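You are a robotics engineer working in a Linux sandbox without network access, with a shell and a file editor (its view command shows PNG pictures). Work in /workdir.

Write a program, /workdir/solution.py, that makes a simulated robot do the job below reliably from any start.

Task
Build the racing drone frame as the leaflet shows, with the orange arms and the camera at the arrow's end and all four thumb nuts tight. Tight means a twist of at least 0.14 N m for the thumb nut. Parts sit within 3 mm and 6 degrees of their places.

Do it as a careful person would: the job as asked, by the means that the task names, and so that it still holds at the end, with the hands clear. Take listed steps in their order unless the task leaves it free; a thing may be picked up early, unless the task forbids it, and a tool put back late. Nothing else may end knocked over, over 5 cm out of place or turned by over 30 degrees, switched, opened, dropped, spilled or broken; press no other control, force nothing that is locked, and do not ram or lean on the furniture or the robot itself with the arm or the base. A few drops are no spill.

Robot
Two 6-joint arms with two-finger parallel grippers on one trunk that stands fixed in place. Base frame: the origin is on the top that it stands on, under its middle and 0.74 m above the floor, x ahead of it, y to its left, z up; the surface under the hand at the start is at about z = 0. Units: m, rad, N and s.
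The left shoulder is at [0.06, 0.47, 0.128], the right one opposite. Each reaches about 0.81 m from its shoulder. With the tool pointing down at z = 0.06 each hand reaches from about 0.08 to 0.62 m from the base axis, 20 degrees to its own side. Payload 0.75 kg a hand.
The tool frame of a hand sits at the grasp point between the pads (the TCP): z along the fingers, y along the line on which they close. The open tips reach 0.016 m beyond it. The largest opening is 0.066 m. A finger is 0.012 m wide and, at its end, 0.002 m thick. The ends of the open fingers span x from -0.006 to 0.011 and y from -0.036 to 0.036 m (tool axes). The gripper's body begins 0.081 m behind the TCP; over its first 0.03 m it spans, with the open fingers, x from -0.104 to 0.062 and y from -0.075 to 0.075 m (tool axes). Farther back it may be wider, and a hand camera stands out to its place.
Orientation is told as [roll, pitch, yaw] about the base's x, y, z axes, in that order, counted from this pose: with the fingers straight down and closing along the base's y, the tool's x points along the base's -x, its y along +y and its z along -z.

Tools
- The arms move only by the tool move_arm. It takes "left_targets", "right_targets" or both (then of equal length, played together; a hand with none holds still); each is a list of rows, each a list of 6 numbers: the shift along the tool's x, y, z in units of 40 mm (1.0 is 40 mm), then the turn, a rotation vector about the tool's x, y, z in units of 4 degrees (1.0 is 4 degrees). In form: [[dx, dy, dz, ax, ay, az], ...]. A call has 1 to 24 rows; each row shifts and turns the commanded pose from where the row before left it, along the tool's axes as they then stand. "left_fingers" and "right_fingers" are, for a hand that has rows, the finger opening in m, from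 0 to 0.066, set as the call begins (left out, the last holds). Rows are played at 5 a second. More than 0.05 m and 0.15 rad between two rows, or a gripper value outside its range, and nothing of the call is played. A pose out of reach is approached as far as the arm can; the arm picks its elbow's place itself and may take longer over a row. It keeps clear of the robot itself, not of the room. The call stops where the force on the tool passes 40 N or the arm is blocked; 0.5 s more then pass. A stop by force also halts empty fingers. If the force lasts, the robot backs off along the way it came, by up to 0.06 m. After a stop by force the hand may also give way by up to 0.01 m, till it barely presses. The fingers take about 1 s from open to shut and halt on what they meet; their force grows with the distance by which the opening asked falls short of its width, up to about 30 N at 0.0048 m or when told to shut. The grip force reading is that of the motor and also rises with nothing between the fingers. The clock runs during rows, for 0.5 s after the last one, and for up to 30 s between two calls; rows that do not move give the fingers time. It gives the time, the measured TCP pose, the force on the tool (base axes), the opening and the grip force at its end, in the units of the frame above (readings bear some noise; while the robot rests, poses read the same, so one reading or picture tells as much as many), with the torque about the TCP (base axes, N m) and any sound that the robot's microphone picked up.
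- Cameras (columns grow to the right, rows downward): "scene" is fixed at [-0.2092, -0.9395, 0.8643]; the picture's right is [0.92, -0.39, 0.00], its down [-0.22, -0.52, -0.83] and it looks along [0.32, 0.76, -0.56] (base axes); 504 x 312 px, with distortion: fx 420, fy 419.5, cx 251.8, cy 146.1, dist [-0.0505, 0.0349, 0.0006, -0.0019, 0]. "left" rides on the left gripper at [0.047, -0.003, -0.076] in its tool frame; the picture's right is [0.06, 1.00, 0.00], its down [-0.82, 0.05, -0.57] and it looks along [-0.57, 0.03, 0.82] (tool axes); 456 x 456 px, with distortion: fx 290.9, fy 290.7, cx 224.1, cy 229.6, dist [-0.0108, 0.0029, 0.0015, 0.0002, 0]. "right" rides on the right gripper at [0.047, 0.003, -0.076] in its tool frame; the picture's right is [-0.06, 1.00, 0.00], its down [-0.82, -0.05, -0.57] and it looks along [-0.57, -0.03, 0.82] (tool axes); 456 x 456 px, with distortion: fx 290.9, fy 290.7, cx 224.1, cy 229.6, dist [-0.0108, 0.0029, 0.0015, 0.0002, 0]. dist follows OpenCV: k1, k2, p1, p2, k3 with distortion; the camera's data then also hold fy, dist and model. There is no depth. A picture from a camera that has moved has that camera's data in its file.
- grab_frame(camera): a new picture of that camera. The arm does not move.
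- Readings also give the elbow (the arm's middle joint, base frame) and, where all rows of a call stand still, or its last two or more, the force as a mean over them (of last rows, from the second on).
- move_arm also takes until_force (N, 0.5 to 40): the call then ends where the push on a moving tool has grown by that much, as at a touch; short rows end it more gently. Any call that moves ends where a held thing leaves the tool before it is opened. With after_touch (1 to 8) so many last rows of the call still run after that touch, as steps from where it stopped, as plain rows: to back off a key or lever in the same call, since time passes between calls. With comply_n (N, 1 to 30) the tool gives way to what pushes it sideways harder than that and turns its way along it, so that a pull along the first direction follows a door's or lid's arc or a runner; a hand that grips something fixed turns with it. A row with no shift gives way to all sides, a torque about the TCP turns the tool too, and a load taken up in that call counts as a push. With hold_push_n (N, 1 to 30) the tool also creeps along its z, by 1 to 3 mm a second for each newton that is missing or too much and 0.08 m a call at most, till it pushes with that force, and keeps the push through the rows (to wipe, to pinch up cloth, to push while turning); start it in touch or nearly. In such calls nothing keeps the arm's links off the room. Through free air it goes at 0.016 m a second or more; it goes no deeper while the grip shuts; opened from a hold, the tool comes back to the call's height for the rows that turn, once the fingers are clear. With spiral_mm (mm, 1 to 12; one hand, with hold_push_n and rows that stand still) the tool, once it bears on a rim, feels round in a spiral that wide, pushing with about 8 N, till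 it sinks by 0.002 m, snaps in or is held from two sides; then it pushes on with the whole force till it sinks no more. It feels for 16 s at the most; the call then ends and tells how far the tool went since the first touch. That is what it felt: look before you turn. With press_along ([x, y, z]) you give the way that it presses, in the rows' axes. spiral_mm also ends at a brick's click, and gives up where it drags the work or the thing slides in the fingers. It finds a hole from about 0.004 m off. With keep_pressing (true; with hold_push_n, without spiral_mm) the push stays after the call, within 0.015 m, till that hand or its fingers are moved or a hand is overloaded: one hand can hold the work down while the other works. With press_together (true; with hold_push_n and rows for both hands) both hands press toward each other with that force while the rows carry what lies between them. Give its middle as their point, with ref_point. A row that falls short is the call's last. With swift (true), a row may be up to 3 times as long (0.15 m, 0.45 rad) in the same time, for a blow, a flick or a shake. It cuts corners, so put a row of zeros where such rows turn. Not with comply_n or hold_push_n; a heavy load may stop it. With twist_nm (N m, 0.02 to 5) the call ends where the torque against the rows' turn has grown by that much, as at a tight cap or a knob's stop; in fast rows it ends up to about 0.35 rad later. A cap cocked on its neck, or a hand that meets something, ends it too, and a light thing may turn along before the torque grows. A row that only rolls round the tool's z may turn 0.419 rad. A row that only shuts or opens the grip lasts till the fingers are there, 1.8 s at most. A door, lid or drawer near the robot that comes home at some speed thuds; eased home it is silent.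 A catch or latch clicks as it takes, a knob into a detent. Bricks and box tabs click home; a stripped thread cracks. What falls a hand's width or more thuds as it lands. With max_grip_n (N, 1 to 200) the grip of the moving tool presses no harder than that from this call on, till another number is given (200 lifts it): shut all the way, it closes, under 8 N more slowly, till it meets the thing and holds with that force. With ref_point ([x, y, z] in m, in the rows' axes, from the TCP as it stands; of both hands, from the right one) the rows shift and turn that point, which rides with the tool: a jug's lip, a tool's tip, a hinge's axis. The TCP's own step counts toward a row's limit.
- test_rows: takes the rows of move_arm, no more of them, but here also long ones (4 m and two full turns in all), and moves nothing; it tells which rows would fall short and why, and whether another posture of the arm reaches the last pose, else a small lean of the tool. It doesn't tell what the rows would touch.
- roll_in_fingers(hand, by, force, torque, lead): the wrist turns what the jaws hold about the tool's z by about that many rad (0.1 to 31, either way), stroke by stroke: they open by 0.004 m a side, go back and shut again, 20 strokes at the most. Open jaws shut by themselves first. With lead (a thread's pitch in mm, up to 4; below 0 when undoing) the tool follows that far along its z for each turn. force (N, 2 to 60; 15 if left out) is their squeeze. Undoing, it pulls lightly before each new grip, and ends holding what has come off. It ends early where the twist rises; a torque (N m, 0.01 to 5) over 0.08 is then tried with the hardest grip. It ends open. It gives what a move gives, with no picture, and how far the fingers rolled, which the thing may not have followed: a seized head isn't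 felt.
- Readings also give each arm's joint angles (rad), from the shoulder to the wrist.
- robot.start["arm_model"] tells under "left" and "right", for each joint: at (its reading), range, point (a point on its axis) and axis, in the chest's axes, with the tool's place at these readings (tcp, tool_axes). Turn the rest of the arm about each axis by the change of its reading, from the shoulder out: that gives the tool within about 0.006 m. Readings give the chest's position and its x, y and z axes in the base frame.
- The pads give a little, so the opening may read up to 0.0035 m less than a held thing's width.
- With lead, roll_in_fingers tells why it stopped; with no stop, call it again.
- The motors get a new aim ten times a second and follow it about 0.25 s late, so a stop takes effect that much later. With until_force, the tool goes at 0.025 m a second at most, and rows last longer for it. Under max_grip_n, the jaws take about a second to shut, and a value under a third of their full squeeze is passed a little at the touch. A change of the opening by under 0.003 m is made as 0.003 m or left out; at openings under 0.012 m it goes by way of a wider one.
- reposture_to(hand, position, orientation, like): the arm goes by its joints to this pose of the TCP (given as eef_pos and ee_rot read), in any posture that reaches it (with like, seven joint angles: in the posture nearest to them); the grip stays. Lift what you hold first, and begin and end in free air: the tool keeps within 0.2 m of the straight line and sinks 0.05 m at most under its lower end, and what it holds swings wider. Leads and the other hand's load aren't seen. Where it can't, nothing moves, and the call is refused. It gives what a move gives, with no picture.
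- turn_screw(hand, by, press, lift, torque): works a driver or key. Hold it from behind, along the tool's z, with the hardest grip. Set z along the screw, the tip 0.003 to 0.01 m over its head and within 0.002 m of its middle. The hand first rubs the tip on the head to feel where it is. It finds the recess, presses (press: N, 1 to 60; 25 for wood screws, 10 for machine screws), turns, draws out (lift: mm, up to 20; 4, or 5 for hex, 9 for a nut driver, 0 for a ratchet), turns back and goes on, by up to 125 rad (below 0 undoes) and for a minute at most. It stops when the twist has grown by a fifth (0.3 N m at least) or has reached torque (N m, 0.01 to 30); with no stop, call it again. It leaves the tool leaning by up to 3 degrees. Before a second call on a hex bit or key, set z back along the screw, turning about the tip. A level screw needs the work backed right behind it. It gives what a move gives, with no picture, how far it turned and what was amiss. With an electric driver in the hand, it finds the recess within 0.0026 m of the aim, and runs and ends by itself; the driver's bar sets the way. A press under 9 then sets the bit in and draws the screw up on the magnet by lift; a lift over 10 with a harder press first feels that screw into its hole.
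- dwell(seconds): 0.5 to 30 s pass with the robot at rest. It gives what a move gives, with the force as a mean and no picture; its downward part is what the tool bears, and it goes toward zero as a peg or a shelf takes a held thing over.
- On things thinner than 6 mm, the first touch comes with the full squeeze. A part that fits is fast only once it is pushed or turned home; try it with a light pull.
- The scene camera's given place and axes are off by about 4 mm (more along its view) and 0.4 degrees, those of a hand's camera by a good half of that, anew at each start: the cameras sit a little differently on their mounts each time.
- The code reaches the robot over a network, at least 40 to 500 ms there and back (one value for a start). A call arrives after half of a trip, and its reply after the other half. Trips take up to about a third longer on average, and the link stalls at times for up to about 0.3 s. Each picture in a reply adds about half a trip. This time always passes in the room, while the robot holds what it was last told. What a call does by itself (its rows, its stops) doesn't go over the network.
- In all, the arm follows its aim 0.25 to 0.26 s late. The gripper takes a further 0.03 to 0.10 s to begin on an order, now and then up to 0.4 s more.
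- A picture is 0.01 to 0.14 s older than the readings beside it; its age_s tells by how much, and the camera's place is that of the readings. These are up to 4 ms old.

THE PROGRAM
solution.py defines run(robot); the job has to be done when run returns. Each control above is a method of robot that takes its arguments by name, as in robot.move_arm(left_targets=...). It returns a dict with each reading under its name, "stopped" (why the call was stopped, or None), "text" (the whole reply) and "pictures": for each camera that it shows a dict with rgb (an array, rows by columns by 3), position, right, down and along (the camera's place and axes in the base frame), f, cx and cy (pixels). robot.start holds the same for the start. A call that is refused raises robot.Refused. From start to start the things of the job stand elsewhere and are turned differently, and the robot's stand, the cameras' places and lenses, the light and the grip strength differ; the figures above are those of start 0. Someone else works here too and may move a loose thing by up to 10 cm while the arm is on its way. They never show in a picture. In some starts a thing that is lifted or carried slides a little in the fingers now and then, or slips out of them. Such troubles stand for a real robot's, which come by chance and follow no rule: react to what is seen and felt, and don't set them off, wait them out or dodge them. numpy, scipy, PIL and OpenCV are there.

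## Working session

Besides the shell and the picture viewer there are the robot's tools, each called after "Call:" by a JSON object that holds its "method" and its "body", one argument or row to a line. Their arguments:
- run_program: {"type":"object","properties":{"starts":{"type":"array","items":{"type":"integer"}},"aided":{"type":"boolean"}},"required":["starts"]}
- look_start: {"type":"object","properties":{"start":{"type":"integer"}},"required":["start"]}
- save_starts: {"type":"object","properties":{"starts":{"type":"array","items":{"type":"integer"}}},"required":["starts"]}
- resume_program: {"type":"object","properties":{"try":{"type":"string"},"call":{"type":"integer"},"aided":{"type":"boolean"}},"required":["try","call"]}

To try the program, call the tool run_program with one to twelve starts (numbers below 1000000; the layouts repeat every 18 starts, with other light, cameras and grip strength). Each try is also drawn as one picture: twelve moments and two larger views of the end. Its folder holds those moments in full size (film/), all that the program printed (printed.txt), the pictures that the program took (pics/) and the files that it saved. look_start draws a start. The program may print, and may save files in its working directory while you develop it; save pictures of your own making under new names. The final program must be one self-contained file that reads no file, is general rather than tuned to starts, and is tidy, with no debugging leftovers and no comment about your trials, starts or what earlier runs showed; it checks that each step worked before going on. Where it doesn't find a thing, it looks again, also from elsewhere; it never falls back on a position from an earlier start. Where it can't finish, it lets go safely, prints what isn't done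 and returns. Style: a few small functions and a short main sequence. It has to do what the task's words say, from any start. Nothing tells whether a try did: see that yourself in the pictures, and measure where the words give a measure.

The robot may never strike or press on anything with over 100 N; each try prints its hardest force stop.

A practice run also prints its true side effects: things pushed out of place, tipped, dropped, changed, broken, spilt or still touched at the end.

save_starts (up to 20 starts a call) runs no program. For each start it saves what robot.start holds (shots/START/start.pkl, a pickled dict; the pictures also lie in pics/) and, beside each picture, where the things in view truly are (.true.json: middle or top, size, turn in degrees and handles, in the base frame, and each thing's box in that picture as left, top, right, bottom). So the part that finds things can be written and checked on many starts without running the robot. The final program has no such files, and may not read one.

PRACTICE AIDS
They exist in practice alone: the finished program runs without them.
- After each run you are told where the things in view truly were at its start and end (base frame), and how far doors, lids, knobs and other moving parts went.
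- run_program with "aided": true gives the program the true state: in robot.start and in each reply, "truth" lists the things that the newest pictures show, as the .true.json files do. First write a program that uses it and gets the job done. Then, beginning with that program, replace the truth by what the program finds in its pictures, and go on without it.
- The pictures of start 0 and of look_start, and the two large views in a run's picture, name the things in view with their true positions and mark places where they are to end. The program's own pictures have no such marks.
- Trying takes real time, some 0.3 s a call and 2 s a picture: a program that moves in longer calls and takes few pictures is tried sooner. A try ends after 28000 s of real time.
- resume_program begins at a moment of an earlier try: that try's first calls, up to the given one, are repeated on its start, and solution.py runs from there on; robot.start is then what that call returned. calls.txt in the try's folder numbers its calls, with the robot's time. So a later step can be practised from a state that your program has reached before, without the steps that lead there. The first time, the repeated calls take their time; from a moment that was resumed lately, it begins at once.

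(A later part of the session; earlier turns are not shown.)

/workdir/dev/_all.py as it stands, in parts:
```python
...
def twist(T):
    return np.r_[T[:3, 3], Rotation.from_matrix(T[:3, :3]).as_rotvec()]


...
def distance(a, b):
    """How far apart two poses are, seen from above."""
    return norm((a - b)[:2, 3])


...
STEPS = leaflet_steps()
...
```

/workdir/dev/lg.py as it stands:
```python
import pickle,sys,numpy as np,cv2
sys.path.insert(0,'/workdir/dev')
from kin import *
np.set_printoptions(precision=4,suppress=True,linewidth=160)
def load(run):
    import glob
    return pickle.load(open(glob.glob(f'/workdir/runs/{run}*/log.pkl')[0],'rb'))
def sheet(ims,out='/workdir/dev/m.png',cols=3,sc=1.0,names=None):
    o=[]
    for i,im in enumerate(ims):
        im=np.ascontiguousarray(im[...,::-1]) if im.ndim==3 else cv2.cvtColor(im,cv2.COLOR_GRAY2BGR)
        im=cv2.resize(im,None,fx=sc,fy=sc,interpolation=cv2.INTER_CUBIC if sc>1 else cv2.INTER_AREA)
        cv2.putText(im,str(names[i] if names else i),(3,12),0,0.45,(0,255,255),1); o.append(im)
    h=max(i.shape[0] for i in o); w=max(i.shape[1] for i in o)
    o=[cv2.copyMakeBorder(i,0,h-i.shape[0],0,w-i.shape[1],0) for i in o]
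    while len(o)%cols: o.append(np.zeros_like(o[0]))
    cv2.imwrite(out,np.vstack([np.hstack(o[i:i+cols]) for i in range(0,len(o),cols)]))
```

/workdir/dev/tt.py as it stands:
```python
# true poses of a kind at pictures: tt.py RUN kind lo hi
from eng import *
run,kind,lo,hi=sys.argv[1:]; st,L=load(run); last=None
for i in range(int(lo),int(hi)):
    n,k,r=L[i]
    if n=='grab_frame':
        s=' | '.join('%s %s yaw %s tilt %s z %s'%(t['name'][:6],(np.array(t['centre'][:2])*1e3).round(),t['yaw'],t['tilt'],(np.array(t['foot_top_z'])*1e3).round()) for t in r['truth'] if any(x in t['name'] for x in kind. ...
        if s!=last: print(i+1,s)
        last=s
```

```bash
cd /workdir; cat src/b_vision.py
```

```text
# ---------------------------------------------------------------------------------- pictures

class View:
    """An undistorted picture, and the pixels in it that the fingers leave free."""

    def __init__(self, picture, fingers):
        self.focal = np.array([picture['f'], picture['fy']])
        self.centre = np.array([picture['cx'], picture['cy']])
        K = np.r_[np.c_[np.diag(self.focal), self.centre], [(0, 0, 1)]]
        size = picture['rgb'].shape[1::-1]
        maps = cv2.initUndistortRectifyMap(K, np.array(picture['dist'], float), None, K, size, cv2.CV_32F)
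        rgb = cv2.remap(picture['rgb'].astype(np.float32), *maps, cv2.INTER_CUBIC, borderMode=cv2.BORDER_REPLICATE)
        self.rgb = cv2.GaussianBlur(rgb, (0, 0), 0.7)
        self.free = np.pad(np.ones(np.subtract(size[::-1], 8), np.uint8), 4)
        self.free *= 1 - self.silhouette(fingers, 7)

    def silhouette(self, solids, rim):
        """The pixels that (solid, pose in the camera) pairs cover, with a rim around them."""
        mask = np.zeros_like(self.free)
        for s, Z in solids:
            corners = apply(Z, np.r_[s.low, s.high])
            if corners[:, 2].min() > 1:
                hull = cv2.convexHull(self.pixels(corners).round().astype(np.int32))
                cv2.fillConvexPoly(mask, hull, 1)
                cv2.polylines(mask, [hull], True, 1, rim)
        return mask

    def pixels(self, points):
        return points[..., :2] / np.maximum(points[..., 2:], 1) * self.focal + self.centre

    def rays(self, pixels):
        return unit(np.c_[(pixels - self.centre) / self.focal, np.ones(len(pixels))])

    def shows(self, pixels):
        return sample(self.free, pixels[None], cv2.INTER_NEAREST)[0] > 0

    def jacobian(self, Z, points, direction):
        """How far the points of a part at pose Z move along an image direction, per twist of the part."""
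        seen = apply(Z, points)
        across = direction * self.focal / seen[:, 2:]
        pull = np.c_[across, -(across * seen[:, :2]).sum(1) / seen[:, 2]] @ Z[:3, :3]
        return np.c_[pull, np.cross(points, pull)]


def sample(image, pixels, mode=cv2.INTER_LINEAR):
    return cv2.remap(image, pixels.astype(np.float32), None, mode)


def render(scene, rays, up):
    """Distance and expected colour along camera rays; the scene lists (shape, pose in the camera)."""
    depth, colour = np.full(len(rays), np.inf), np.tile(np.array(COLOURS['ground'][0], float), (len(rays), 1))
    for shape, Z in scene:
        found, index, normal = shape.cast(inv(Z)[:3, 3], rays @ Z[:3, :3])
        hit = found < depth
        top, side = np.array([COLOURS[s.colour] for s in shape.solids], float)[index[hit]].transpose(1, 0, 2)
        shade = side + (top - side) * np.clip(normal[hit] @ (up @ Z[:3, :3]), 0, 1)[:, None]
        colour[hit] = shade * np.where(normal[hit].any(1), 1, 0.4)[:, None]
        depth[hit] = found[hit]
    return depth, colour


Outline = namedtuple('Outline', 'points normals contrast outward weights')


def outline(view, shape, Z, others, up):
    """The edge points of a part that should show, with their image normals and colour steps."""
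    edges = shape.edges
    to_eye = inv(Z)[:3, 3] - edges[:, :3]
    front, other_front = ((to_eye * edges[:, k:k + 3]).sum(1) > 0 for k in (6, 9))
    edges = edges[(front != other_front) | (front & (edges[:, 13] > 0))]
    edges = edges[view.shows(view.pixels(apply(Z, edges[:, :3])))]
    seen = apply(Z, edges[:, :3])
    pixels = view.pixels(seen)
    along = view.pixels(apply(Z, edges[:, :3] + edges[:, 3:6] * edges[:, 12:13])) - pixels
    normals = unit(along)[:, ::-1] * (1, -1)
    depth, colour = render([(shape, Z)] + others, view.rays(np.r_[pixels + normals, pixels - normals]), up)
    contrast = np.subtract(*np.split(colour, 2))
    unhidden = (abs(depth.reshape(2, -1) - norm(seen, axis=1)) < 4 + 10 * abs(edges[:, 5])).any(0)
    shown = unhidden & (norm(contrast, axis=1) > 55)
    weights = np.minimum(norm(along, axis=1) / 5, 1)
    outward = np.tanh(np.subtract(*np.split(np.minimum(depth, 9000), 2)) / 3)
    return Outline(*(column[shown] for column in (edges[:, :3], normals, contrast, outward, weights)))


def telling(edges):
    """Whether an outline has enough edges across every direction to pin a part down."""
    return np.linalg.eigvalsh(edges.normals.T * edges.weights @ edges.normals)[0] > 2.5


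def strength(steps, contrast):
    """The size of colour steps. Glare changes colours, so only steps opposite to the expected count nothing."""
    return 0.4 * np.sqrt(np.einsum('...c,...c', steps, steps)) + 0.6 * np.einsum('...c,...c', steps, unit(contrast))


def edge_score(view, edges, pixels, reach):
    """For several sets of pixels: how much of the outline has its colour step there."""
    step = sample(view.rgb, pixels + reach * edges.normals) - sample(view.rgb, pixels - reach * edges.normals)
    match = strength(step, edges.contrast.astype(np.float32)) / norm(edges.contrast, axis=1)
    return (np.clip(match, -0.2, 0.7) * sample(view.free, pixels, cv2.INTER_NEAREST)) @ edges.weights / edges.weights.sum()


def search(view, edges, Z, spread):
    """The pose near Z, within the covariance `spread`, at which the outline fits best."""
    edges = Outline(*(column[::len(edges.points) // 120 + 1] for column in edges))
    pixels = view.pixels(apply(Z, edges.points))
    motion = np.stack([view.jacobian(Z, edges.points, axis) for axis in np.eye(2)], axis=1)
    root = np.linalg.cholesky(spread + 1e-10 * np.eye(6))
    blur = np.sqrt(((motion @ root) ** 2).sum(2).mean())
    random, best, scale = np.random.default_rng(0), np.zeros((1, 6)), 1.3
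    while blur * scale > 1.5:
        guesses = best[random.integers(len(best), size=1500)] + scale * random.normal(size=(1500, 6))
        scores = edge_score(view, edges, pixels + np.tensordot(guesses @ root.T, motion, (1, 2)),
                            np.clip(blur * scale / 3, 1.5, 5))
        best = guesses[np.argsort(0.002 * (guesses ** 2).sum(1) - scores)[:12]]
        scale *= 0.4
    return Z @ pose(*root @ best[0])


def edge_offsets(view, edges, Z, reach):
    """How far along its normal each edge lies from the model's, and how clearly it shows (0 to 1)."""
    steps = np.arange(-reach - 1, reach + 1.01, 0.25)
    lines = view.pixels(apply(Z, edges.points))[:, None] + steps[:, None] * edges.normals[:, None]
    profile = sample(view.rgb, lines, cv2.INTER_CUBIC)
    rise = strength(profile[:, 6:] - profile[:, :-6], edges.contrast[:, None])
    before, middle, after, steps = rise[:, :-2], rise[:, 1:-1], rise[:, 2:], steps[4:-4]
    peaks = np.where((middle >= before) & (middle > after), middle * np.exp(-(steps / reach) ** 2), 0)
    best = np.arange(len(peaks)), peaks.argmax(1)
    bend = np.minimum((before - 2 * middle + after)[best], -1e-6)
    clear = np.clip(peaks[best] / (3 + 0.05 * norm(edges.contrast, axis=1)) - 0.4, 0, 1)
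    return steps[best[1]] + np.clip(0.125 * (before - after)[best] / bend, -0.2, 0.2), clear


Fit = namedtuple('Fit', 'pose information pull match')


def fit(view, shape, Z, spread, others, up):
    """Fits a part near the pose Z. Gives None where too little of it is in sight."""
    edges = outline(view, shape, Z, others, up)
    if not telling(edges):
        return None
    start, Z = Z, search(view, edges, Z, spread)
    prior = np.diag(np.r_[np.zeros(6), 16, 6])  # two more unknowns: how far bright areas and the part itself swell
    prior[:6, :6] = inv(4 * spread + np.diag([0.1] * 3 + [1e-5] * 3))
    for stage, reach in enumerate((4, 3, 2.5, 2, 2)):
        if stage in (0, 2):
            edges = outline(view, shape, Z, others, up)
            if not telling(edges):
                return None
        offsets, clear = edge_offsets(view, edges, Z, reach)
        J = np.c_[view.jacobian(Z, edges.points, edges.normals), np.sign(edges.contrast.sum(1)), edges.outward]
        step = np.zeros(8)
        for scale in (reach / 2, reach / 3, reach / 4):
            weights = 4 * edges.weights * clear / (1 + ((offsets - J @ step) / scale) ** 2)
            A, b = J.T @ (J * weights[:, None]), J.T @ (weights * offsets)
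            step = np.linalg.solve(A + prior, b - prior @ np.r_[twist(inv(start) @ Z), 0, 0])
        Z = Z @ pose(*step[:6])
    match = edges.weights @ (clear * (np.abs(offsets - J @ step) < 1.1)) / edges.weights.sum()
    swell, b = A[:6, 6:] @ inv((A + prior)[6:, 6:]), b - A[:, :6] @ step[:6]
    return Fit(Z, A[:6, :6] - swell @ A[6:, :6], b[:6] - swell @ b[6:], match)
```

```bash
cd /workdir/dev; export OMP_NUM_THREADS=1 OPENBLAS_NUM_THREADS=1; python sn.py 026_start133 921+,935+,948,948+; python tt.py 026_start133 bottom 860 960
```

```text
the thumb nut is not where it should be
863 bottom [207.  -3.] yaw 88.0 tilt 0 z [ 0. 50.]
877 bottom [207.  -2.] yaw 86.0 tilt 0 z [ 0. 50.]
888 bottom [207.  -3.] yaw 85.0 tilt 0 z [ 0. 50.]
898 bottom [206.  -2.] yaw 84.0 tilt 0 z [ 0. 50.]
921 bottom [206.  -3.] yaw 84.0 tilt 0 z [ 0. 50.]
948 bottom [205.  -3.] yaw 84.0 tilt 0 z [ 0. 50.]
```

View /workdir/dev/m.png

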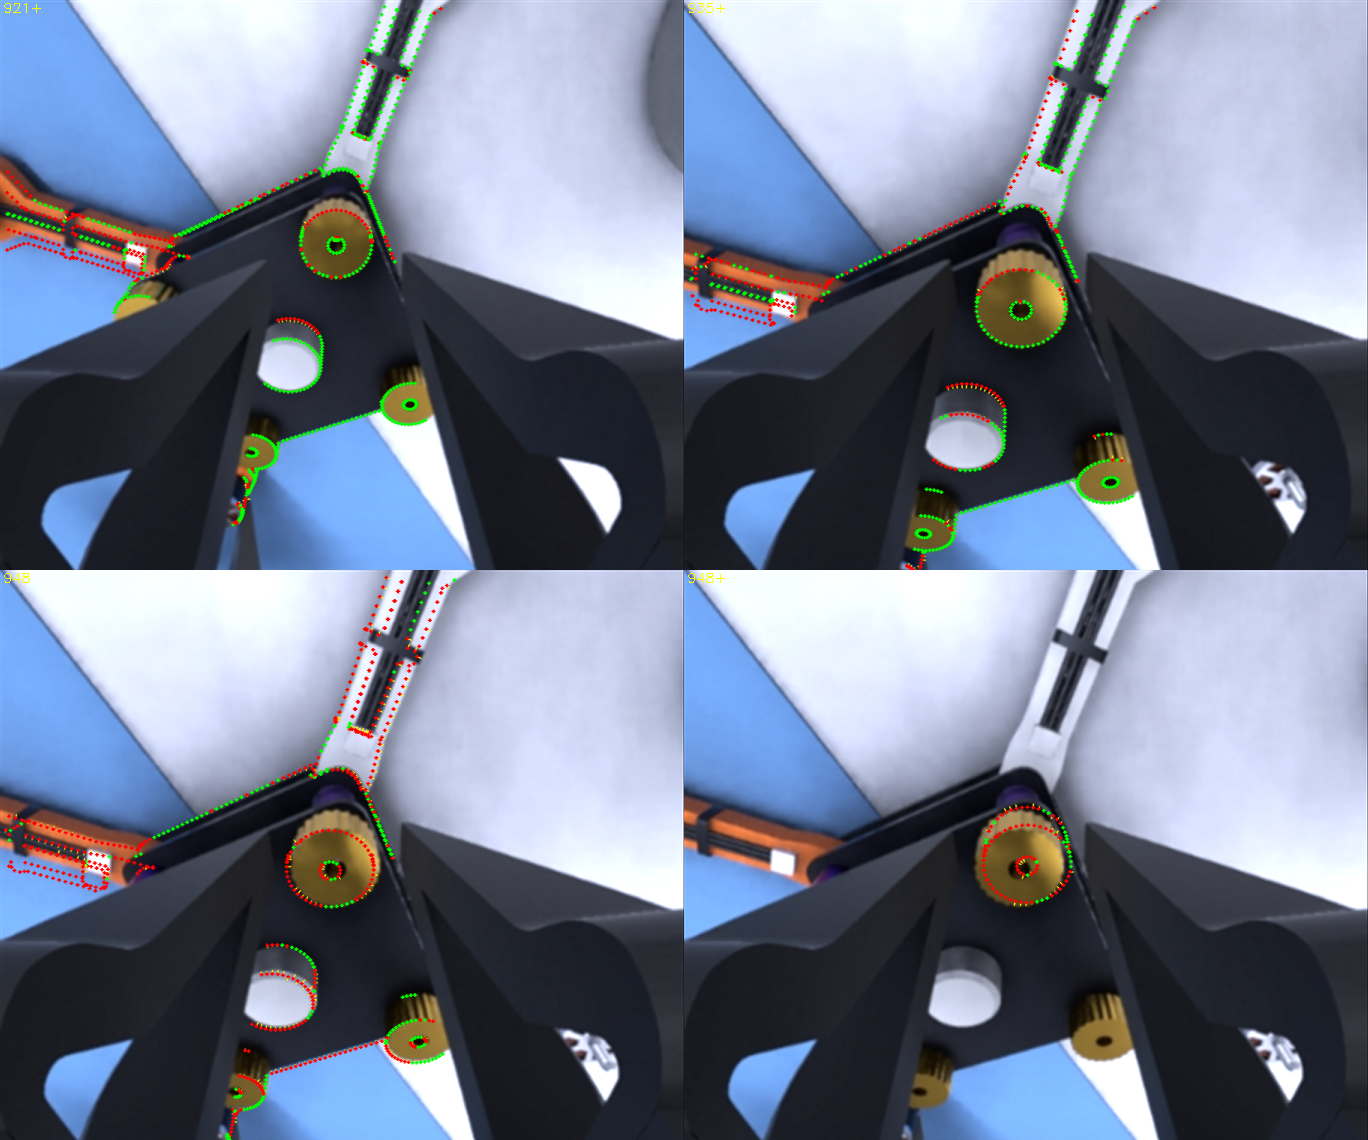

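```bash
cd /workdir/dev; export OMP_NUM_THREADS=1 OPENBLAS_NUM_THREADS=1; sed -n 1,59p ../src/c_filter.py; cat tracer.py; cat ../src/f_spot.py
```

```text
# ---------------------------------------------------------------------------------- belief

class Belief:
    """A Kalman filter over the errors of its members. Each member has `at` and `correct`."""

    def __init__(self):
        self.covariance, self.members = np.zeros((0, 0)), []

    def add(self, member, sigmas):
        member.at = slice(len(self.covariance), len(self.covariance) + len(sigmas))
        self.covariance = np.pad(self.covariance, (0, len(sigmas)))
        self.members.append(member)
        self.loosen(member, sigmas)

    def loosen(self, member, sigmas, keep=1.0):
        """Keeps a share of the member's present error and adds a new one."""
        self.covariance[member.at] *= np.reshape(keep, (-1, 1))
        self.covariance[:, member.at] *= keep
        self.covariance[member.at, member.at] += np.diag(np.square(sigmas))

    def rows(self, member, block):
        rows = np.zeros((6, len(self.covariance)))
        rows[:, member.at] = block
        return rows

    def spread(self, rows):
        return rows @ self.covariance @ rows.T

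    def update(self, rows, information, pull):
        """Takes in a measurement of the twist `rows @ error`, given in information form."""
        gain = self.covariance @ rows.T @ inv(np.eye(6) + information @ self.spread(rows))
        self.covariance -= gain @ information @ rows @ self.covariance
        self.covariance = (self.covariance + self.covariance.T) / 2
        for member in self.members:
            member.correct(gain[member.at] @ pull)


# How much a touch may shift and turn a part
ON_TABLE = np.array([1.2, 1.2, 0.1, 0.001, 0.001, 0.02])
HELD = np.array([1, 0.6, 1, 0.02, 0.025, 0.03])
ON_BOLT = np.array([0.05, 0.05, 0.05, 0.001, 0.001, 0.03])


class Part:
    """A thing on the table, or with a holder: a hand or the frame. `local` is its pose there.

    `quality` tells how well it was recognised, and is zero while its place is unknown.
    """

    def __init__(self, belief, kind, shape):
        self.belief, self.kind, self.shape = belief, kind, shape
        self.holder, self.local, self.play, self.quality = None, np.eye(4), ON_TABLE, 0
        self.width, self.turned = 0, 0  # its width where it is held, and how far a nut has been screwed on
        belief.add(self, np.zeros(6))

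    def place(self, holder, where, sigmas):
        self.holder, self.local, self.play = holder, where, HELD if holder else ON_TABLE
# records the belief-level events of a run (exec'd after the program's source)
TR=[]; BENCH=[None]
def pid(x): return None if x is None else x.side if isinstance(x,Hand) else x.at.start
def snapshot(b):
    return dict(cov=b.belief.covariance.copy(),hands={h.side:(h.offset.copy(),h.drift.copy(),h.mount.copy(),h.joints.copy()) for h in b.hands},
                parts={pid(p):(pid(p.holder),p.local.copy(),p.quality) for p in b.parts})
def tr(*e):
    b=BENCH[0]
    if b: TR.append((NCALL(),[pid(p) for p in b.parts],*e))
def hook(owner,name,before=None,after=None):
    f=owner[name] if isinstance(owner,dict) else getattr(owner,name)
    def g(*a,**k):
        caller=sys._getframe(1).f_code.co_name; j=1
        while caller in ('g','loosen','<genexpr>','<lambda>'): j+=1; caller=sys._getframe(j).f_code.co_name
        if before: before(caller,*a,**k)
        r=f(*a,**k)
        if after: after(caller,r,*a,**k)
        return r
    owner.__setitem__(name,g) if isinstance(owner,dict) else setattr(owner,name,g)
def _scanned(c,r,b,*a,**k): BENCH[0]=b; tr('sync',snapshot(b))
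hook(Bench,'scan',after=_scanned); hook(Bench,'seek',after=_scanned)
hook(Arm,'take',after=lambda c,r,h,reply: tr('take',h.side))
hook(Hand,'view',after=lambda c,r,h: None)
hook(Bench,'watch',before=lambda c,b,h,*parts,**k: tr('watch',h.side,[pid(p) for p in parts],c,snapshot(b)))
hook(Belief,'loosen',before=lambda c,s,m,sig,*a,**k: c not in ('take','absorb','place','add') and tr('loosen',pid(m),np.array(sig),c))
hook(Part,'place',before=lambda c,p,holder,where,sig: c!='admit' and tr('place',pid(p),pid(holder),where.copy(),np.array(sig),c))
hook(globals(),'pick',before=lambda c,b,plan: tr('alias',pid(plan.part),plan.alias))
hook(globals(),'mount',before=lambda c,b,plan: tr('mount',pid(plan.part),inv(b.frame.pose())@plan.goal))
hook(globals(),'lower',after=lambda c,r,*a: tr('lower',pid(a[-2]),c,r))
hook(globals(),'turn_nut',after=lambda c,r,b,h,nut,*a,**k: tr('height',pid(nut),nut.local[2,3]))


# ---------------------------------------------------------------------------------- finding parts

def colour_masks(view):
    """Which pixels show which colour, judged against the blue mat."""
    def hsv(image):
        return cv2.split(cv2.cvtColor(np.clip(image, 0, None).astype(np.float32), cv2.COLOR_RGB2HSV))
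    hue, saturation, value = hsv(view.rgb)
    mat = (abs(hue - 212) < 18) & (saturation > 0.33) & (value > 90)
    if mat.mean() > 0.04:
        hue, saturation, value = hsv(view.rgb * COLOURS['ground'][0] / np.median(view.rgb[mat], axis=0))

    def tinted(low, high, least=0.3):
        return ((hue - low) % 360 < high - low) & (saturation > least) & (value > 45)
    masks = {'ground': tinted(195, 226) & (value > 105), 'white': (saturation < 0.3) & (value > 135),
             'dark': (value < 75) | ((value < 125) & (saturation < 0.36)), 'orange': tinted(5, 34),
             'brass': tinted(34, 100, 0.12), 'green': tinted(100, 185, 0.12), 'purple': tinted(232, 300), 'red': tinted(335, 372)}
    masks['steel'] = masks['white'] | masks['dark'] | masks['orange']
    glare = view.rgb[..., :2].min(2) > 225
    masks['brass'] |= glare & (cv2.dilate(patches(glare, 45, 45), np.ones((15, 15))) == 0)
    return {name: (mask * view.free).astype(np.uint8) for name, mask in masks.items()}


def probes(shape, rest):
    """Points along the rim of each colour of a resting part as seen from above, and on the table around it."""
    half = np.abs(shape.corners).max() + 15
    grid = np.mgrid[-half:half:150j, -half:half:150j, :1].reshape(3, -1).T
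    step, eye = half / 75, np.array([0, 0, 9000])
    rays = unit(grid - eye)
    depth, index, _ = shape.cast(apply(inv(rest), eye), rays @ rest[:3, :3])
    names = np.array([s.colour for s in shape.solids] + ['ground'])[index]
    points, groups = eye + np.minimum(depth, eye[2])[:, None] * rays, {}
    for name in np.unique(names):
        region = (names == name).astype(np.uint8)
        inside = step * cv2.distanceTransform(region.reshape(150, 150), cv2.DIST_L2, 3).ravel()
        if region.sum() * step ** 2 > min(100, half) and name != 'wire':
            rim = points[abs(inside - (8 if name == 'ground' else min(0.6 * inside.max(), 5))) < step]
            rim = rim[np.argsort(np.arctan2(*(rim - rim.mean(0))[:, :2].T))]
            groups[name] = rim[np.linspace(0, len(rim), 24, endpoint=False).astype(int)]
    return groups


def resemblance(view, masks, camera, groups, places):
    """For each place on the table: how well the picture shows the probes' colours there (0 to 1)."""
    centres, score = apply(inv(camera), places).astype(np.float32), 1
    for name, points in groups.items():
        pixels = view.pixels(centres[:, None] + (points @ camera[:3, :3]).astype(np.float32))
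        share = sample(masks[name], pixels, cv2.INTER_NEAREST).mean(1)
        if name == 'ground':
            white = sample(masks['white'], pixels, cv2.INTER_NEAREST).mean(1)
            share = np.sqrt(np.minimum(share + white * np.where(places[:, 0] < WHITE_STRIP, 1, share), 1))
        score = score * share * (share > 0.4)
    return score ** (1 / len(groups))


def sightings(view, masks, camera, ground, shape, rest, count):
    """Likely poses of a part that rests on one of the ground points, as (score, pose), tried at `count` turns."""
    groups, found = probes(shape, rest), []
    key = min(groups.keys() - {'ground', 'steel'}, key=lambda name: masks[name].sum())
    near = ground[norm(ground - camera[:3, 3], axis=-1) < 1.65 * camera[2, 3]]
    for turn in turns(count):
        turned = {name: apply(turn, points) for name, points in groups.items()}
        column, row = np.clip(view.pixels(apply(inv(camera), near + turned[key][0])), 0, len(view.free) - 1).astype(int).T
        places = near[masks[key][row, column] > 0][:30000]
        if len(places):
            scores = resemblance(view, masks, camera, turned, places)
            found += [(scores[i], pose(*places[i]) @ turn @ rest) for i in np.argsort(-scores)[:60] if scores[i] > 0.6]
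    distinct = []
    for score, T in sorted(found, key=lambda item: -item[0]):
        if all(distance(T, other) > 16 + np.ptp(shape.corners[:, 1]) / 3 for _, other in distinct):
            distinct.append((score, T))
    return distinct
```

```bash
cd /workdir/dev; export OMP_NUM_THREADS=1 OPENBLAS_NUM_THREADS=1; cat > loc.py <<'E'
# believed offsets of the mounted arms from their seats: loc.py RUN lo hi step
from eng import *
run,lo,hi,step=sys.argv[1],*map(int,sys.argv[2:5]); TR=pickle.load(open(glob.glob(f'/workdir/runs/{run}*/trace.pkl')[0],'rb')); last=-99
for e in TR:
    if e[2]=='watch' and lo<=e[0]<=hi and e[0]>=last+step:
        last=e[0]; P=e[-1]['parts']; ids=list(P); out=[]
        for k in ids[1:5]:
            h,L,q=P[k]
            if h==ids[0]:
                c=min(range(4),key=lambda c:distance(L,STEPS[c][1])); d=twist(inv(STEPS[c][1])@L); out.append('c%d %4.1f %4.1f %4.1f|%3.0f %3.0f %4.0f'%(c,*d[:3],*d[3:]*1e3))
        f=twist(P[ids[0]][1]); print(e[0]+1,e[3][0],'F %.1f %.1f %.1f|%.0f %.0f %.0f'%(*f[:3],*f[3:]*1e3),' ; '.join(out))
E
python loc.py 026_start133 150 760 90; python loc.py 026_start133 760 950 1;  python tt.py 026_start133 "motor arm" 760 950 | cut -c1-220 | sed 's/tilt 0 z \[ 4. 42.\]//g'
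```

```text
153 l F 199.5 0.8 0.3|2 -2 3 c0  0.1 -0.3  0.2| -6  -5   -5 ; c1  0.0  0.0  0.0|  0   0    0
246 l F 199.2 0.5 0.4|2 -4 -7 c0  0.4 -0.1  0.2| -0  -7  -20 ; c1  0.4  0.5 -0.1| -5  -8   18 ; c3  0.1 -0.1  0.0|  0  -2   -2 ; c2  0.0  0.0  0.2| -5  -6    4
336 r F 200.2 0.5 0.1|2 -4 -9 c0  0.6  0.3  0.0|  3 -15   -5 ; c1  0.1  0.4  0.3| -4 -14   12 ; c3  0.9 -0.3  0.5|  1 -11    1 ; c2  0.6 -0.5  0.1| -4 -11    8
426 l F 199.4 0.9 -0.4|-7 -5 -22 c0  0.3  0.3 -0.0|  6 -14   -3 ; c1 -0.1  0.6  0.9|  1  -8    7 ; c3 -0.2 -0.4  0.4|  2 -11   30 ; c2  0.8 -0.4  0.2| -3 -11   47
516 r F 202.6 2.5 -1.3|-11 -1 -76 c0  0.2  0.4  0.6|  6 -17   62 ; c1 -0.1  0.5  1.1| -0  -7   61 ; c3  0.1  0.0  0.8| -1 -11   62 ; c2  0.8 -0.2  0.2| -4 -10   65
613 r F 204.7 0.9 -3.5|-8 3 -93 c0 -0.1  0.4  0.7|  5 -19   57 ; c1 -0.4  0.4  2.7|  0   4   57 ; c3  0.2  0.2  0.8| -2  -5   55 ; c2  0.8  0.1 -0.0| -4   5   61
707 r F 204.3 2.1 -2.9|-21 -7 -124 c0 -0.1  0.4  0.6|  5 -18   51 ; c1 -0.4  0.2  2.7| -1   3   58 ; c3  0.5  0.6  0.1|  0 -13   54 ; c2  1.6  0.4 -0.3| -3   9   60
762 l F 197.3 1.7 -2.4|-4 0 -19 c0 -0.3  0.5  2.1|  9  -6   64 ; c1 -0.4  0.7  1.8| -4   5   75 ; c3  0.7  0.8  0.4| -1 -19   65 ; c2  1.7  0.4 -0.5| -4  12   54
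767 r F 196.8 1.5 -3.5|-8 3 -17 c0 -0.3  0.6  2.6|  8  -2   -8 ; c1 -0.3  0.8  1.7| -5   5   67 ; c3  0.7  0.8  0.4| -1 -19  100 ; c2  1.7  0.4 -0.5| -4  12   55
769 r F 195.7 2.6 -4.6|-5 2 -12 c0 -0.3  0.0  2.1| 10  -2  -80 ; c1 -0.4  1.0  1.9| -2   7   57 ; c3  0.7  0.8  0.4| -1 -19  100 ; c2  1.7  0.4 -0.5| -4  12   55
777 r F 195.7 1.9 -4.7|-8 1 -12 c0 -0.2 -0.2  1.7| 12  -1  -69 ; c1 -0.5  1.2  2.8| -2  15   63 ; c3  0.6  0.8  0.4| -1 -18   59 ; c2  1.5  0.3 -0.3| -3  13  -15
779 r F 195.3 3.9 -5.5|-3 3 -8 c0 -0.2 -0.5  1.6| 13  -1  -56 ; c1 -0.5  1.2  3.1| -0  14   22 ; c3  0.6  0.8  0.4| -1 -18   58 ; c2  1.5  0.3 -0.2| -3  13  -29
781 r F 195.2 5.3 -5.4|3 1 -7 c0 -0.1 -0.6  1.5| 13  -1  -49 ; c1 -0.2  0.7  3.2|  0  12    9 ; c3  0.6  0.8  0.4| -1 -18   58 ; c2  1.5  0.2 -0.2| -3  13  -22
788 r F 195.5 4.4 -4.7|2 1 -5 c0 -0.1 -0.6  1.4| 13  -1  -51 ; c1 -0.1  0.7  3.7| -0  12   23 ; c3  0.6  0.8  0.4| -0 -18   57 ; c2  1.5  0.2 -0.2| -3  13  -22
792 l F 195.4 5.5 -5.1|5 2 -5 c0 -0.1 -0.7  1.3| 14  -1  -52 ; c1 -0.1  0.7  3.8|  0  11   17 ; c3  0.6  0.8  0.4| -0 -18   57 ; c2  1.5  0.2 -0.2| -3  14  -18
794 l F 196.0 5.9 -5.9|5 -3 -11 c0 -0.1 -0.6  1.2| 13   2  -38 ; c1 -0.1  0.7  3.8|  0  12   15 ; c3  0.6  0.7  0.6|  0 -16   58 ; c2  1.5  0.2 -0.2| -3  14  -17
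800 l F 197.4 6.3 -5.1|8 -4 -12 c0 -0.1 -0.5  1.0| 12   1  -39 ; c1  0.1  0.7  4.0|  1  10   -2 ; c3  0.4  0.6  1.1|  0 -12   60 ; c2  1.3  0.3  0.0| -4  11   56
804 r F 197.0 6.2 -6.1|9 -3 -12 c0 -0.1 -0.5  0.9| 11   2  -38 ; c1  0.1  0.7  4.0|  1   9   -1 ; c3  0.4  0.6  1.3| -1  -7   14 ; c2  1.2  0.3  0.1| -4  11  101
806 r F 194.9 1.0 -4.3|-13 8 -10 c0 -0.1 -0.5  1.0| 11   2  -39 ; c1  0.1  0.6  4.1|  1   9   -0 ; c3  0.3  0.6  1.4| -0  -7   11 ; c2  1.2  0.4  0.1| -1   1   60
824 l F 195.3 0.6 -4.3|-13 9 -13 c0 -0.1 -0.5  1.0| 11   2  -39 ; c1  0.1  0.6  4.1|  1   9    0 ; c3  0.3  0.6  1.4| -0  -7   11 ; c2  1.2  0.4  0.1| -1   0   63
838 l F 195.7 1.9 -3.4|-5 1 -14 c0 -0.5 -0.6  1.5|  4   0  -25 ; c1 -0.3  0.7  3.9|  1   9   37 ; c3  0.3  0.5  1.3| -1  -7    1 ; c2  1.2  0.4  0.1| -2  -0   67
851 l F 195.7 2.6 -3.4|-9 3 -20 c0 -0.5 -0.4  1.7|  8  -4  -26 ; c1 -0.3  0.8  3.9|  1   9   45 ; c3  0.3  0.5  1.3| -2  -8    5 ; c2  1.2  0.3  0.1| -2   0   68
863 l F 196.2 2.3 -3.4|-10 3 -27 c0 -0.5 -0.3  1.9|  8  -7  -28 ; c1 -0.4  0.8  3.9|  1   9   45 ; c3  0.4  0.4  1.3| -3  -8    7 ; c2  1.2  0.3  0.1| -2   1   68
868 r F 195.7 0.7 -3.5|-10 4 -29 c0 -0.4 -0.3  2.0|  8  -7  -24 ; c1 -0.8  1.4  3.8| 12   8   13 ; c3  0.4  0.4  1.3| -3  -8    7 ; c2  1.2  0.3  0.0| -2   2   77
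870 r F 196.4 0.9 -4.4|-6 -1 -22 c0 -0.4 -0.3  2.0|  8  -7  -25 ; c1 -0.8  1.4  3.8| 11   8   12 ; c3  0.3  0.4  1.3| -3  -8  -11 ; c2  1.0  0.4  0.3| -1   2   76
877 r F 197.3 0.7 -4.1|-6 -3 -27 c0 -0.4 -0.3  2.0|  8  -7  -27 ; c1 -0.8  1.4  3.9| 11   8   10 ; c3  0.3  0.4  1.3| -3  -8  -13 ; c2  0.7  0.5  1.0| -1   6   67
879 r F 194.8 -1.3 -4.7|5 -15 -57 c0 -0.4 -0.3  2.0|  8  -7  -27 ; c1 -0.8  1.7  4.4|  8   9   12 ; c3  0.3  0.4  1.3| -3  -8  -36 ; c2  0.7  0.5  1.1|  1   3   33
881 r F 196.5 1.1 -4.8|-4 -7 -60 c0 -0.4 -0.3  2.0|  8  -7  -27 ; c1 -0.9  1.9  4.5|  8   9   28 ; c3  0.3  0.4  1.3| -3  -8  -15 ; c2  0.5  0.4  1.5|  1   4   42
888 r F 197.3 0.8 -4.2|-7 -10 -59 c0 -0.5 -0.3  1.8|  9  -1  -37 ; c1 -0.9  1.9  4.6|  7   9   30 ; c3  0.2  0.4  1.3| -2  -8  -20 ; c2  0.3  0.4  1.7|  2   4   40
890 r F 197.5 2.1 -4.2|-5 -9 -72 c0 -0.5 -0.3  1.8|  8  -1  -37 ; c1 -0.9  1.9  4.6|  7   9   31 ; c3  0.1  0.4  1.3| -2  -8  -12 ; c2  0.3  0.3  2.0|  3   4   31
892 r F 197.4 2.1 -4.3|-3 -10 -71 c0 -0.5 -0.3  1.8|  8  -1  -37 ; c1 -0.9  1.9  4.7|  6   9   32 ; c3  0.1  0.4  1.2| -2  -8  -13 ; c2  0.3  0.3  2.1|  4   3   31
898 r F 197.7 2.1 -4.0|-4 -11 -70 c0 -0.6 -0.4  1.7|  8   5  -28 ; c1 -0.9  1.9  4.7|  6   8   33 ; c3  0.0  0.4  1.2| -2  -8  -15 ; c2  0.3  0.3  2.2|  4   3   31
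901 l F 197.8 2.5 -4.1|-3 -11 -87 c0 -0.6 -0.4  1.7|  8   6  -28 ; c1 -0.9  1.9  4.7|  6   8   33 ; c3 -0.1  0.4  1.2| -2  -8  -12 ; c2  0.3  0.3  2.4|  4   2   17
903 l F 198.7 4.0 -3.2|2 -12 -87 c0 -0.6 -0.4  1.7|  8   5  -24 ; c1 -0.9  1.9  4.7|  6   8   33 ; c3 -0.1  0.4  1.2| -2  -7  -12 ; c2  0.3  0.3  2.4|  4   3   16
921 r F 198.6 4.0 -3.2|2 -12 -86 c0 -0.4 -0.5  1.6|  8   4  -27 ; c1 -0.9  1.9  4.7|  6   8   33 ; c3 -0.1  0.4  1.2| -2  -7  -12 ; c2  0.3  0.3  2.4|  4   3   16
935 r F 200.9 5.2 -2.8|5 -14 -88 c0 -0.5 -0.5  1.5|  6   6  -25 ; c1 -0.8  1.8  4.6|  1  12   30 ; c3 -0.0  0.4  1.2| -2  -7  -11 ; c2  0.5  0.3  2.5|  4   2   11
948 r F 200.5 4.3 -2.7|7 -14 -87 c0 -0.5 -0.5  1.4|  6   7  -25 ; c1 -0.8  1.8  4.6|  1  11   32 ; c3 -0.0  0.4  1.2| -2  -7  -10 ; c2  0.6  0.4  2.7|  4   1    9
762 motor  [249.  53.] yaw 42.0 tilt 0 z [ 0. 46.] | motor  [247. -57.] yaw -44.0 tilt 0 z [ 0. 46.] | motor  [134. -57.] yaw -133.0 tilt 0 z [ 0. 46.] | motor  [134.  55.] yaw 137.0 tilt 0 z [ 0. 46.]
777 motor  [249.  53.] yaw 42.0 tilt 0 z [ 0. 46.] | motor  [246. -58.] yaw -46.0 tilt 0 z [ 0. 46.] | motor  [134. -57.] yaw -133.0 tilt 0 z [ 0. 46.] | motor  [134.  55.] yaw 137.0 tilt 0 z [ 0. 46.]
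788 motor  [249.  53.] yaw 42.0 tilt 0 z [ 0. 46.] | motor  [246. -57.] yaw -46.0 tilt 0 z [ 0. 46.] | motor  [134. -57.] yaw -133.0 tilt 0 z [ 0. 46.] | motor  [134.  55.] yaw 137.0 tilt 0 z [ 0. 46.]
800 motor  [249.  53.] yaw 42.0 tilt 0 z [ 0. 46.] | motor  [246. -58.] yaw -46.0 tilt 0 z [ 0. 46.] | motor  [134. -57.] yaw -133.0 tilt 0 z [ 0. 46.] | motor  [136.  57.] yaw 134.0 tilt 0 z [ 0. 46.]
824 motor  [249.  53.] yaw 42.0 tilt 0 z [ 0. 46.] | motor  [245. -58.] yaw -45.0 tilt 0 z [ 0. 46.] | motor  [134. -58.] yaw -133.0 tilt 0 z [ 1. 47.] | motor  [136.  57.] yaw 133.0 tilt 0 z [ 0. 46.]
838 motor  [249.  52.] yaw 42.0 tilt 0 z [ 0. 46.] | motor  [245. -59.] yaw -46.0 tilt 0 z [ 1. 46.] | motor  [134. -58.] yaw -133.0 tilt 0 z [ 1. 47.] | motor  [136.  57.] yaw 133.0 tilt 0 z [ 1. 46.]
851 motor  [250.  51.] yaw 41.0 tilt 0 z [ 0. 46.] | motor  [245. -60.] yaw -46.0 tilt 0 z [ 1. 46.] | motor  [134. -58.] yaw -133.0 tilt 1 z [ 1. 48.] | motor  [138.  57.] yaw 133.0 tilt 0 z [ 1. 47.]
863 motor  [250.  51.] yaw 41.0 tilt 0 z [ 0. 46.] | motor  [245. -60.] yaw -46.0 tilt 0 z [ 0. 46.] | motor  [134. -59.] yaw -133.0 tilt 0 z [ 0. 46.] | motor  [137.  56.] yaw 133.0 tilt 0 z [ 0. 46.]
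877 motor  [251.  50.] yaw 39.0 tilt 0 z [ 0. 46.] | motor  [243. -61.] yaw -48.0 tilt 0 z [ 0. 46.] | motor  [131. -55.] yaw -137.0 tilt 0 z [ 0. 46.] | motor  [139.  59.] yaw 131.0 tilt 0 z [ 0. 46.]
888 motor  [252.  49.] yaw 39.0 tilt 0 z [ 0. 46.] | motor  [242. -61.] yaw -49.0 tilt 0 z [ 0. 46.] | motor  [130. -54.] yaw -138.0 tilt 0 z [ 0. 46.] | motor  [139.  59.] yaw 130.0 tilt 0 z [ 0. 46.]
898 motor  [253.  48.] yaw 38.0 tilt 0 z [ 0. 46.] | motor  [241. -62.] yaw -50.0 tilt 0 z [ 0. 46.] | motor  [129. -52.] yaw -140.0 tilt 0 z [ 0. 46.] | motor  [140.  61.] yaw 129.0 tilt 0 z [ 0. 46.]
921 motor  [252.  48.] yaw 38.0 tilt 0 z [ 0. 46.] | motor  [241. -62.] yaw -50.0 tilt 0 z [ 0. 46.] | motor  [128. -52.] yaw -140.0 tilt 0 z [ 0. 46.] | motor  [140.  60.] yaw 129.0 tilt 0 z [ 0. 46.]
935 motor  [252.  48.] yaw 38.0 tilt 0 z [ 0. 46.] | motor  [240. -63.] yaw -50.0 tilt 0 z [ 0. 46.] | motor  [128. -53.] yaw -140.0 tilt 0 z [ 0. 46.] | motor  [140.  60.] yaw 129.0 tilt 0 z [ 0. 46.]
948 motor  [251.  47.] yaw 38.0 tilt 0 z [ 0. 46.] | motor  [239. -63.] yaw -50.0 tilt 0 z [ 0. 46.] | motor  [127. -52.] yaw -140.0 tilt 0 z [ 0. 46.] | motor  [139.  60.] yaw 129.0 tilt 0 z [ 0. 46.]
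```

```bash
cd /workdir; ls; wc -l src/*; ls runs | tail -15
```

```text
dev
mk.sh
pics
runs
shots
solution.py
src
src_v1
start0
  221 src/a_shapes.py
  161 src/b_vision.py
  163 src/c_filter.py
  101 src/d_hand.py
   61 src/e_steps.py
   86 src/f_map.py
   73 src/f_spot.py
  186 src/g_bench.py
  111 src/h_plan.py
  163 src/i_moves.py
  192 src/j_nuts.py
  164 src/k_main.py
 1682 total
025_start127
025_start128
025_start130
026_start124
026_start125
026_start131
026_start132
026_start133
026_start134
026_start135
026_start136
026_start137
026_start138
026_start139
026_start140
```

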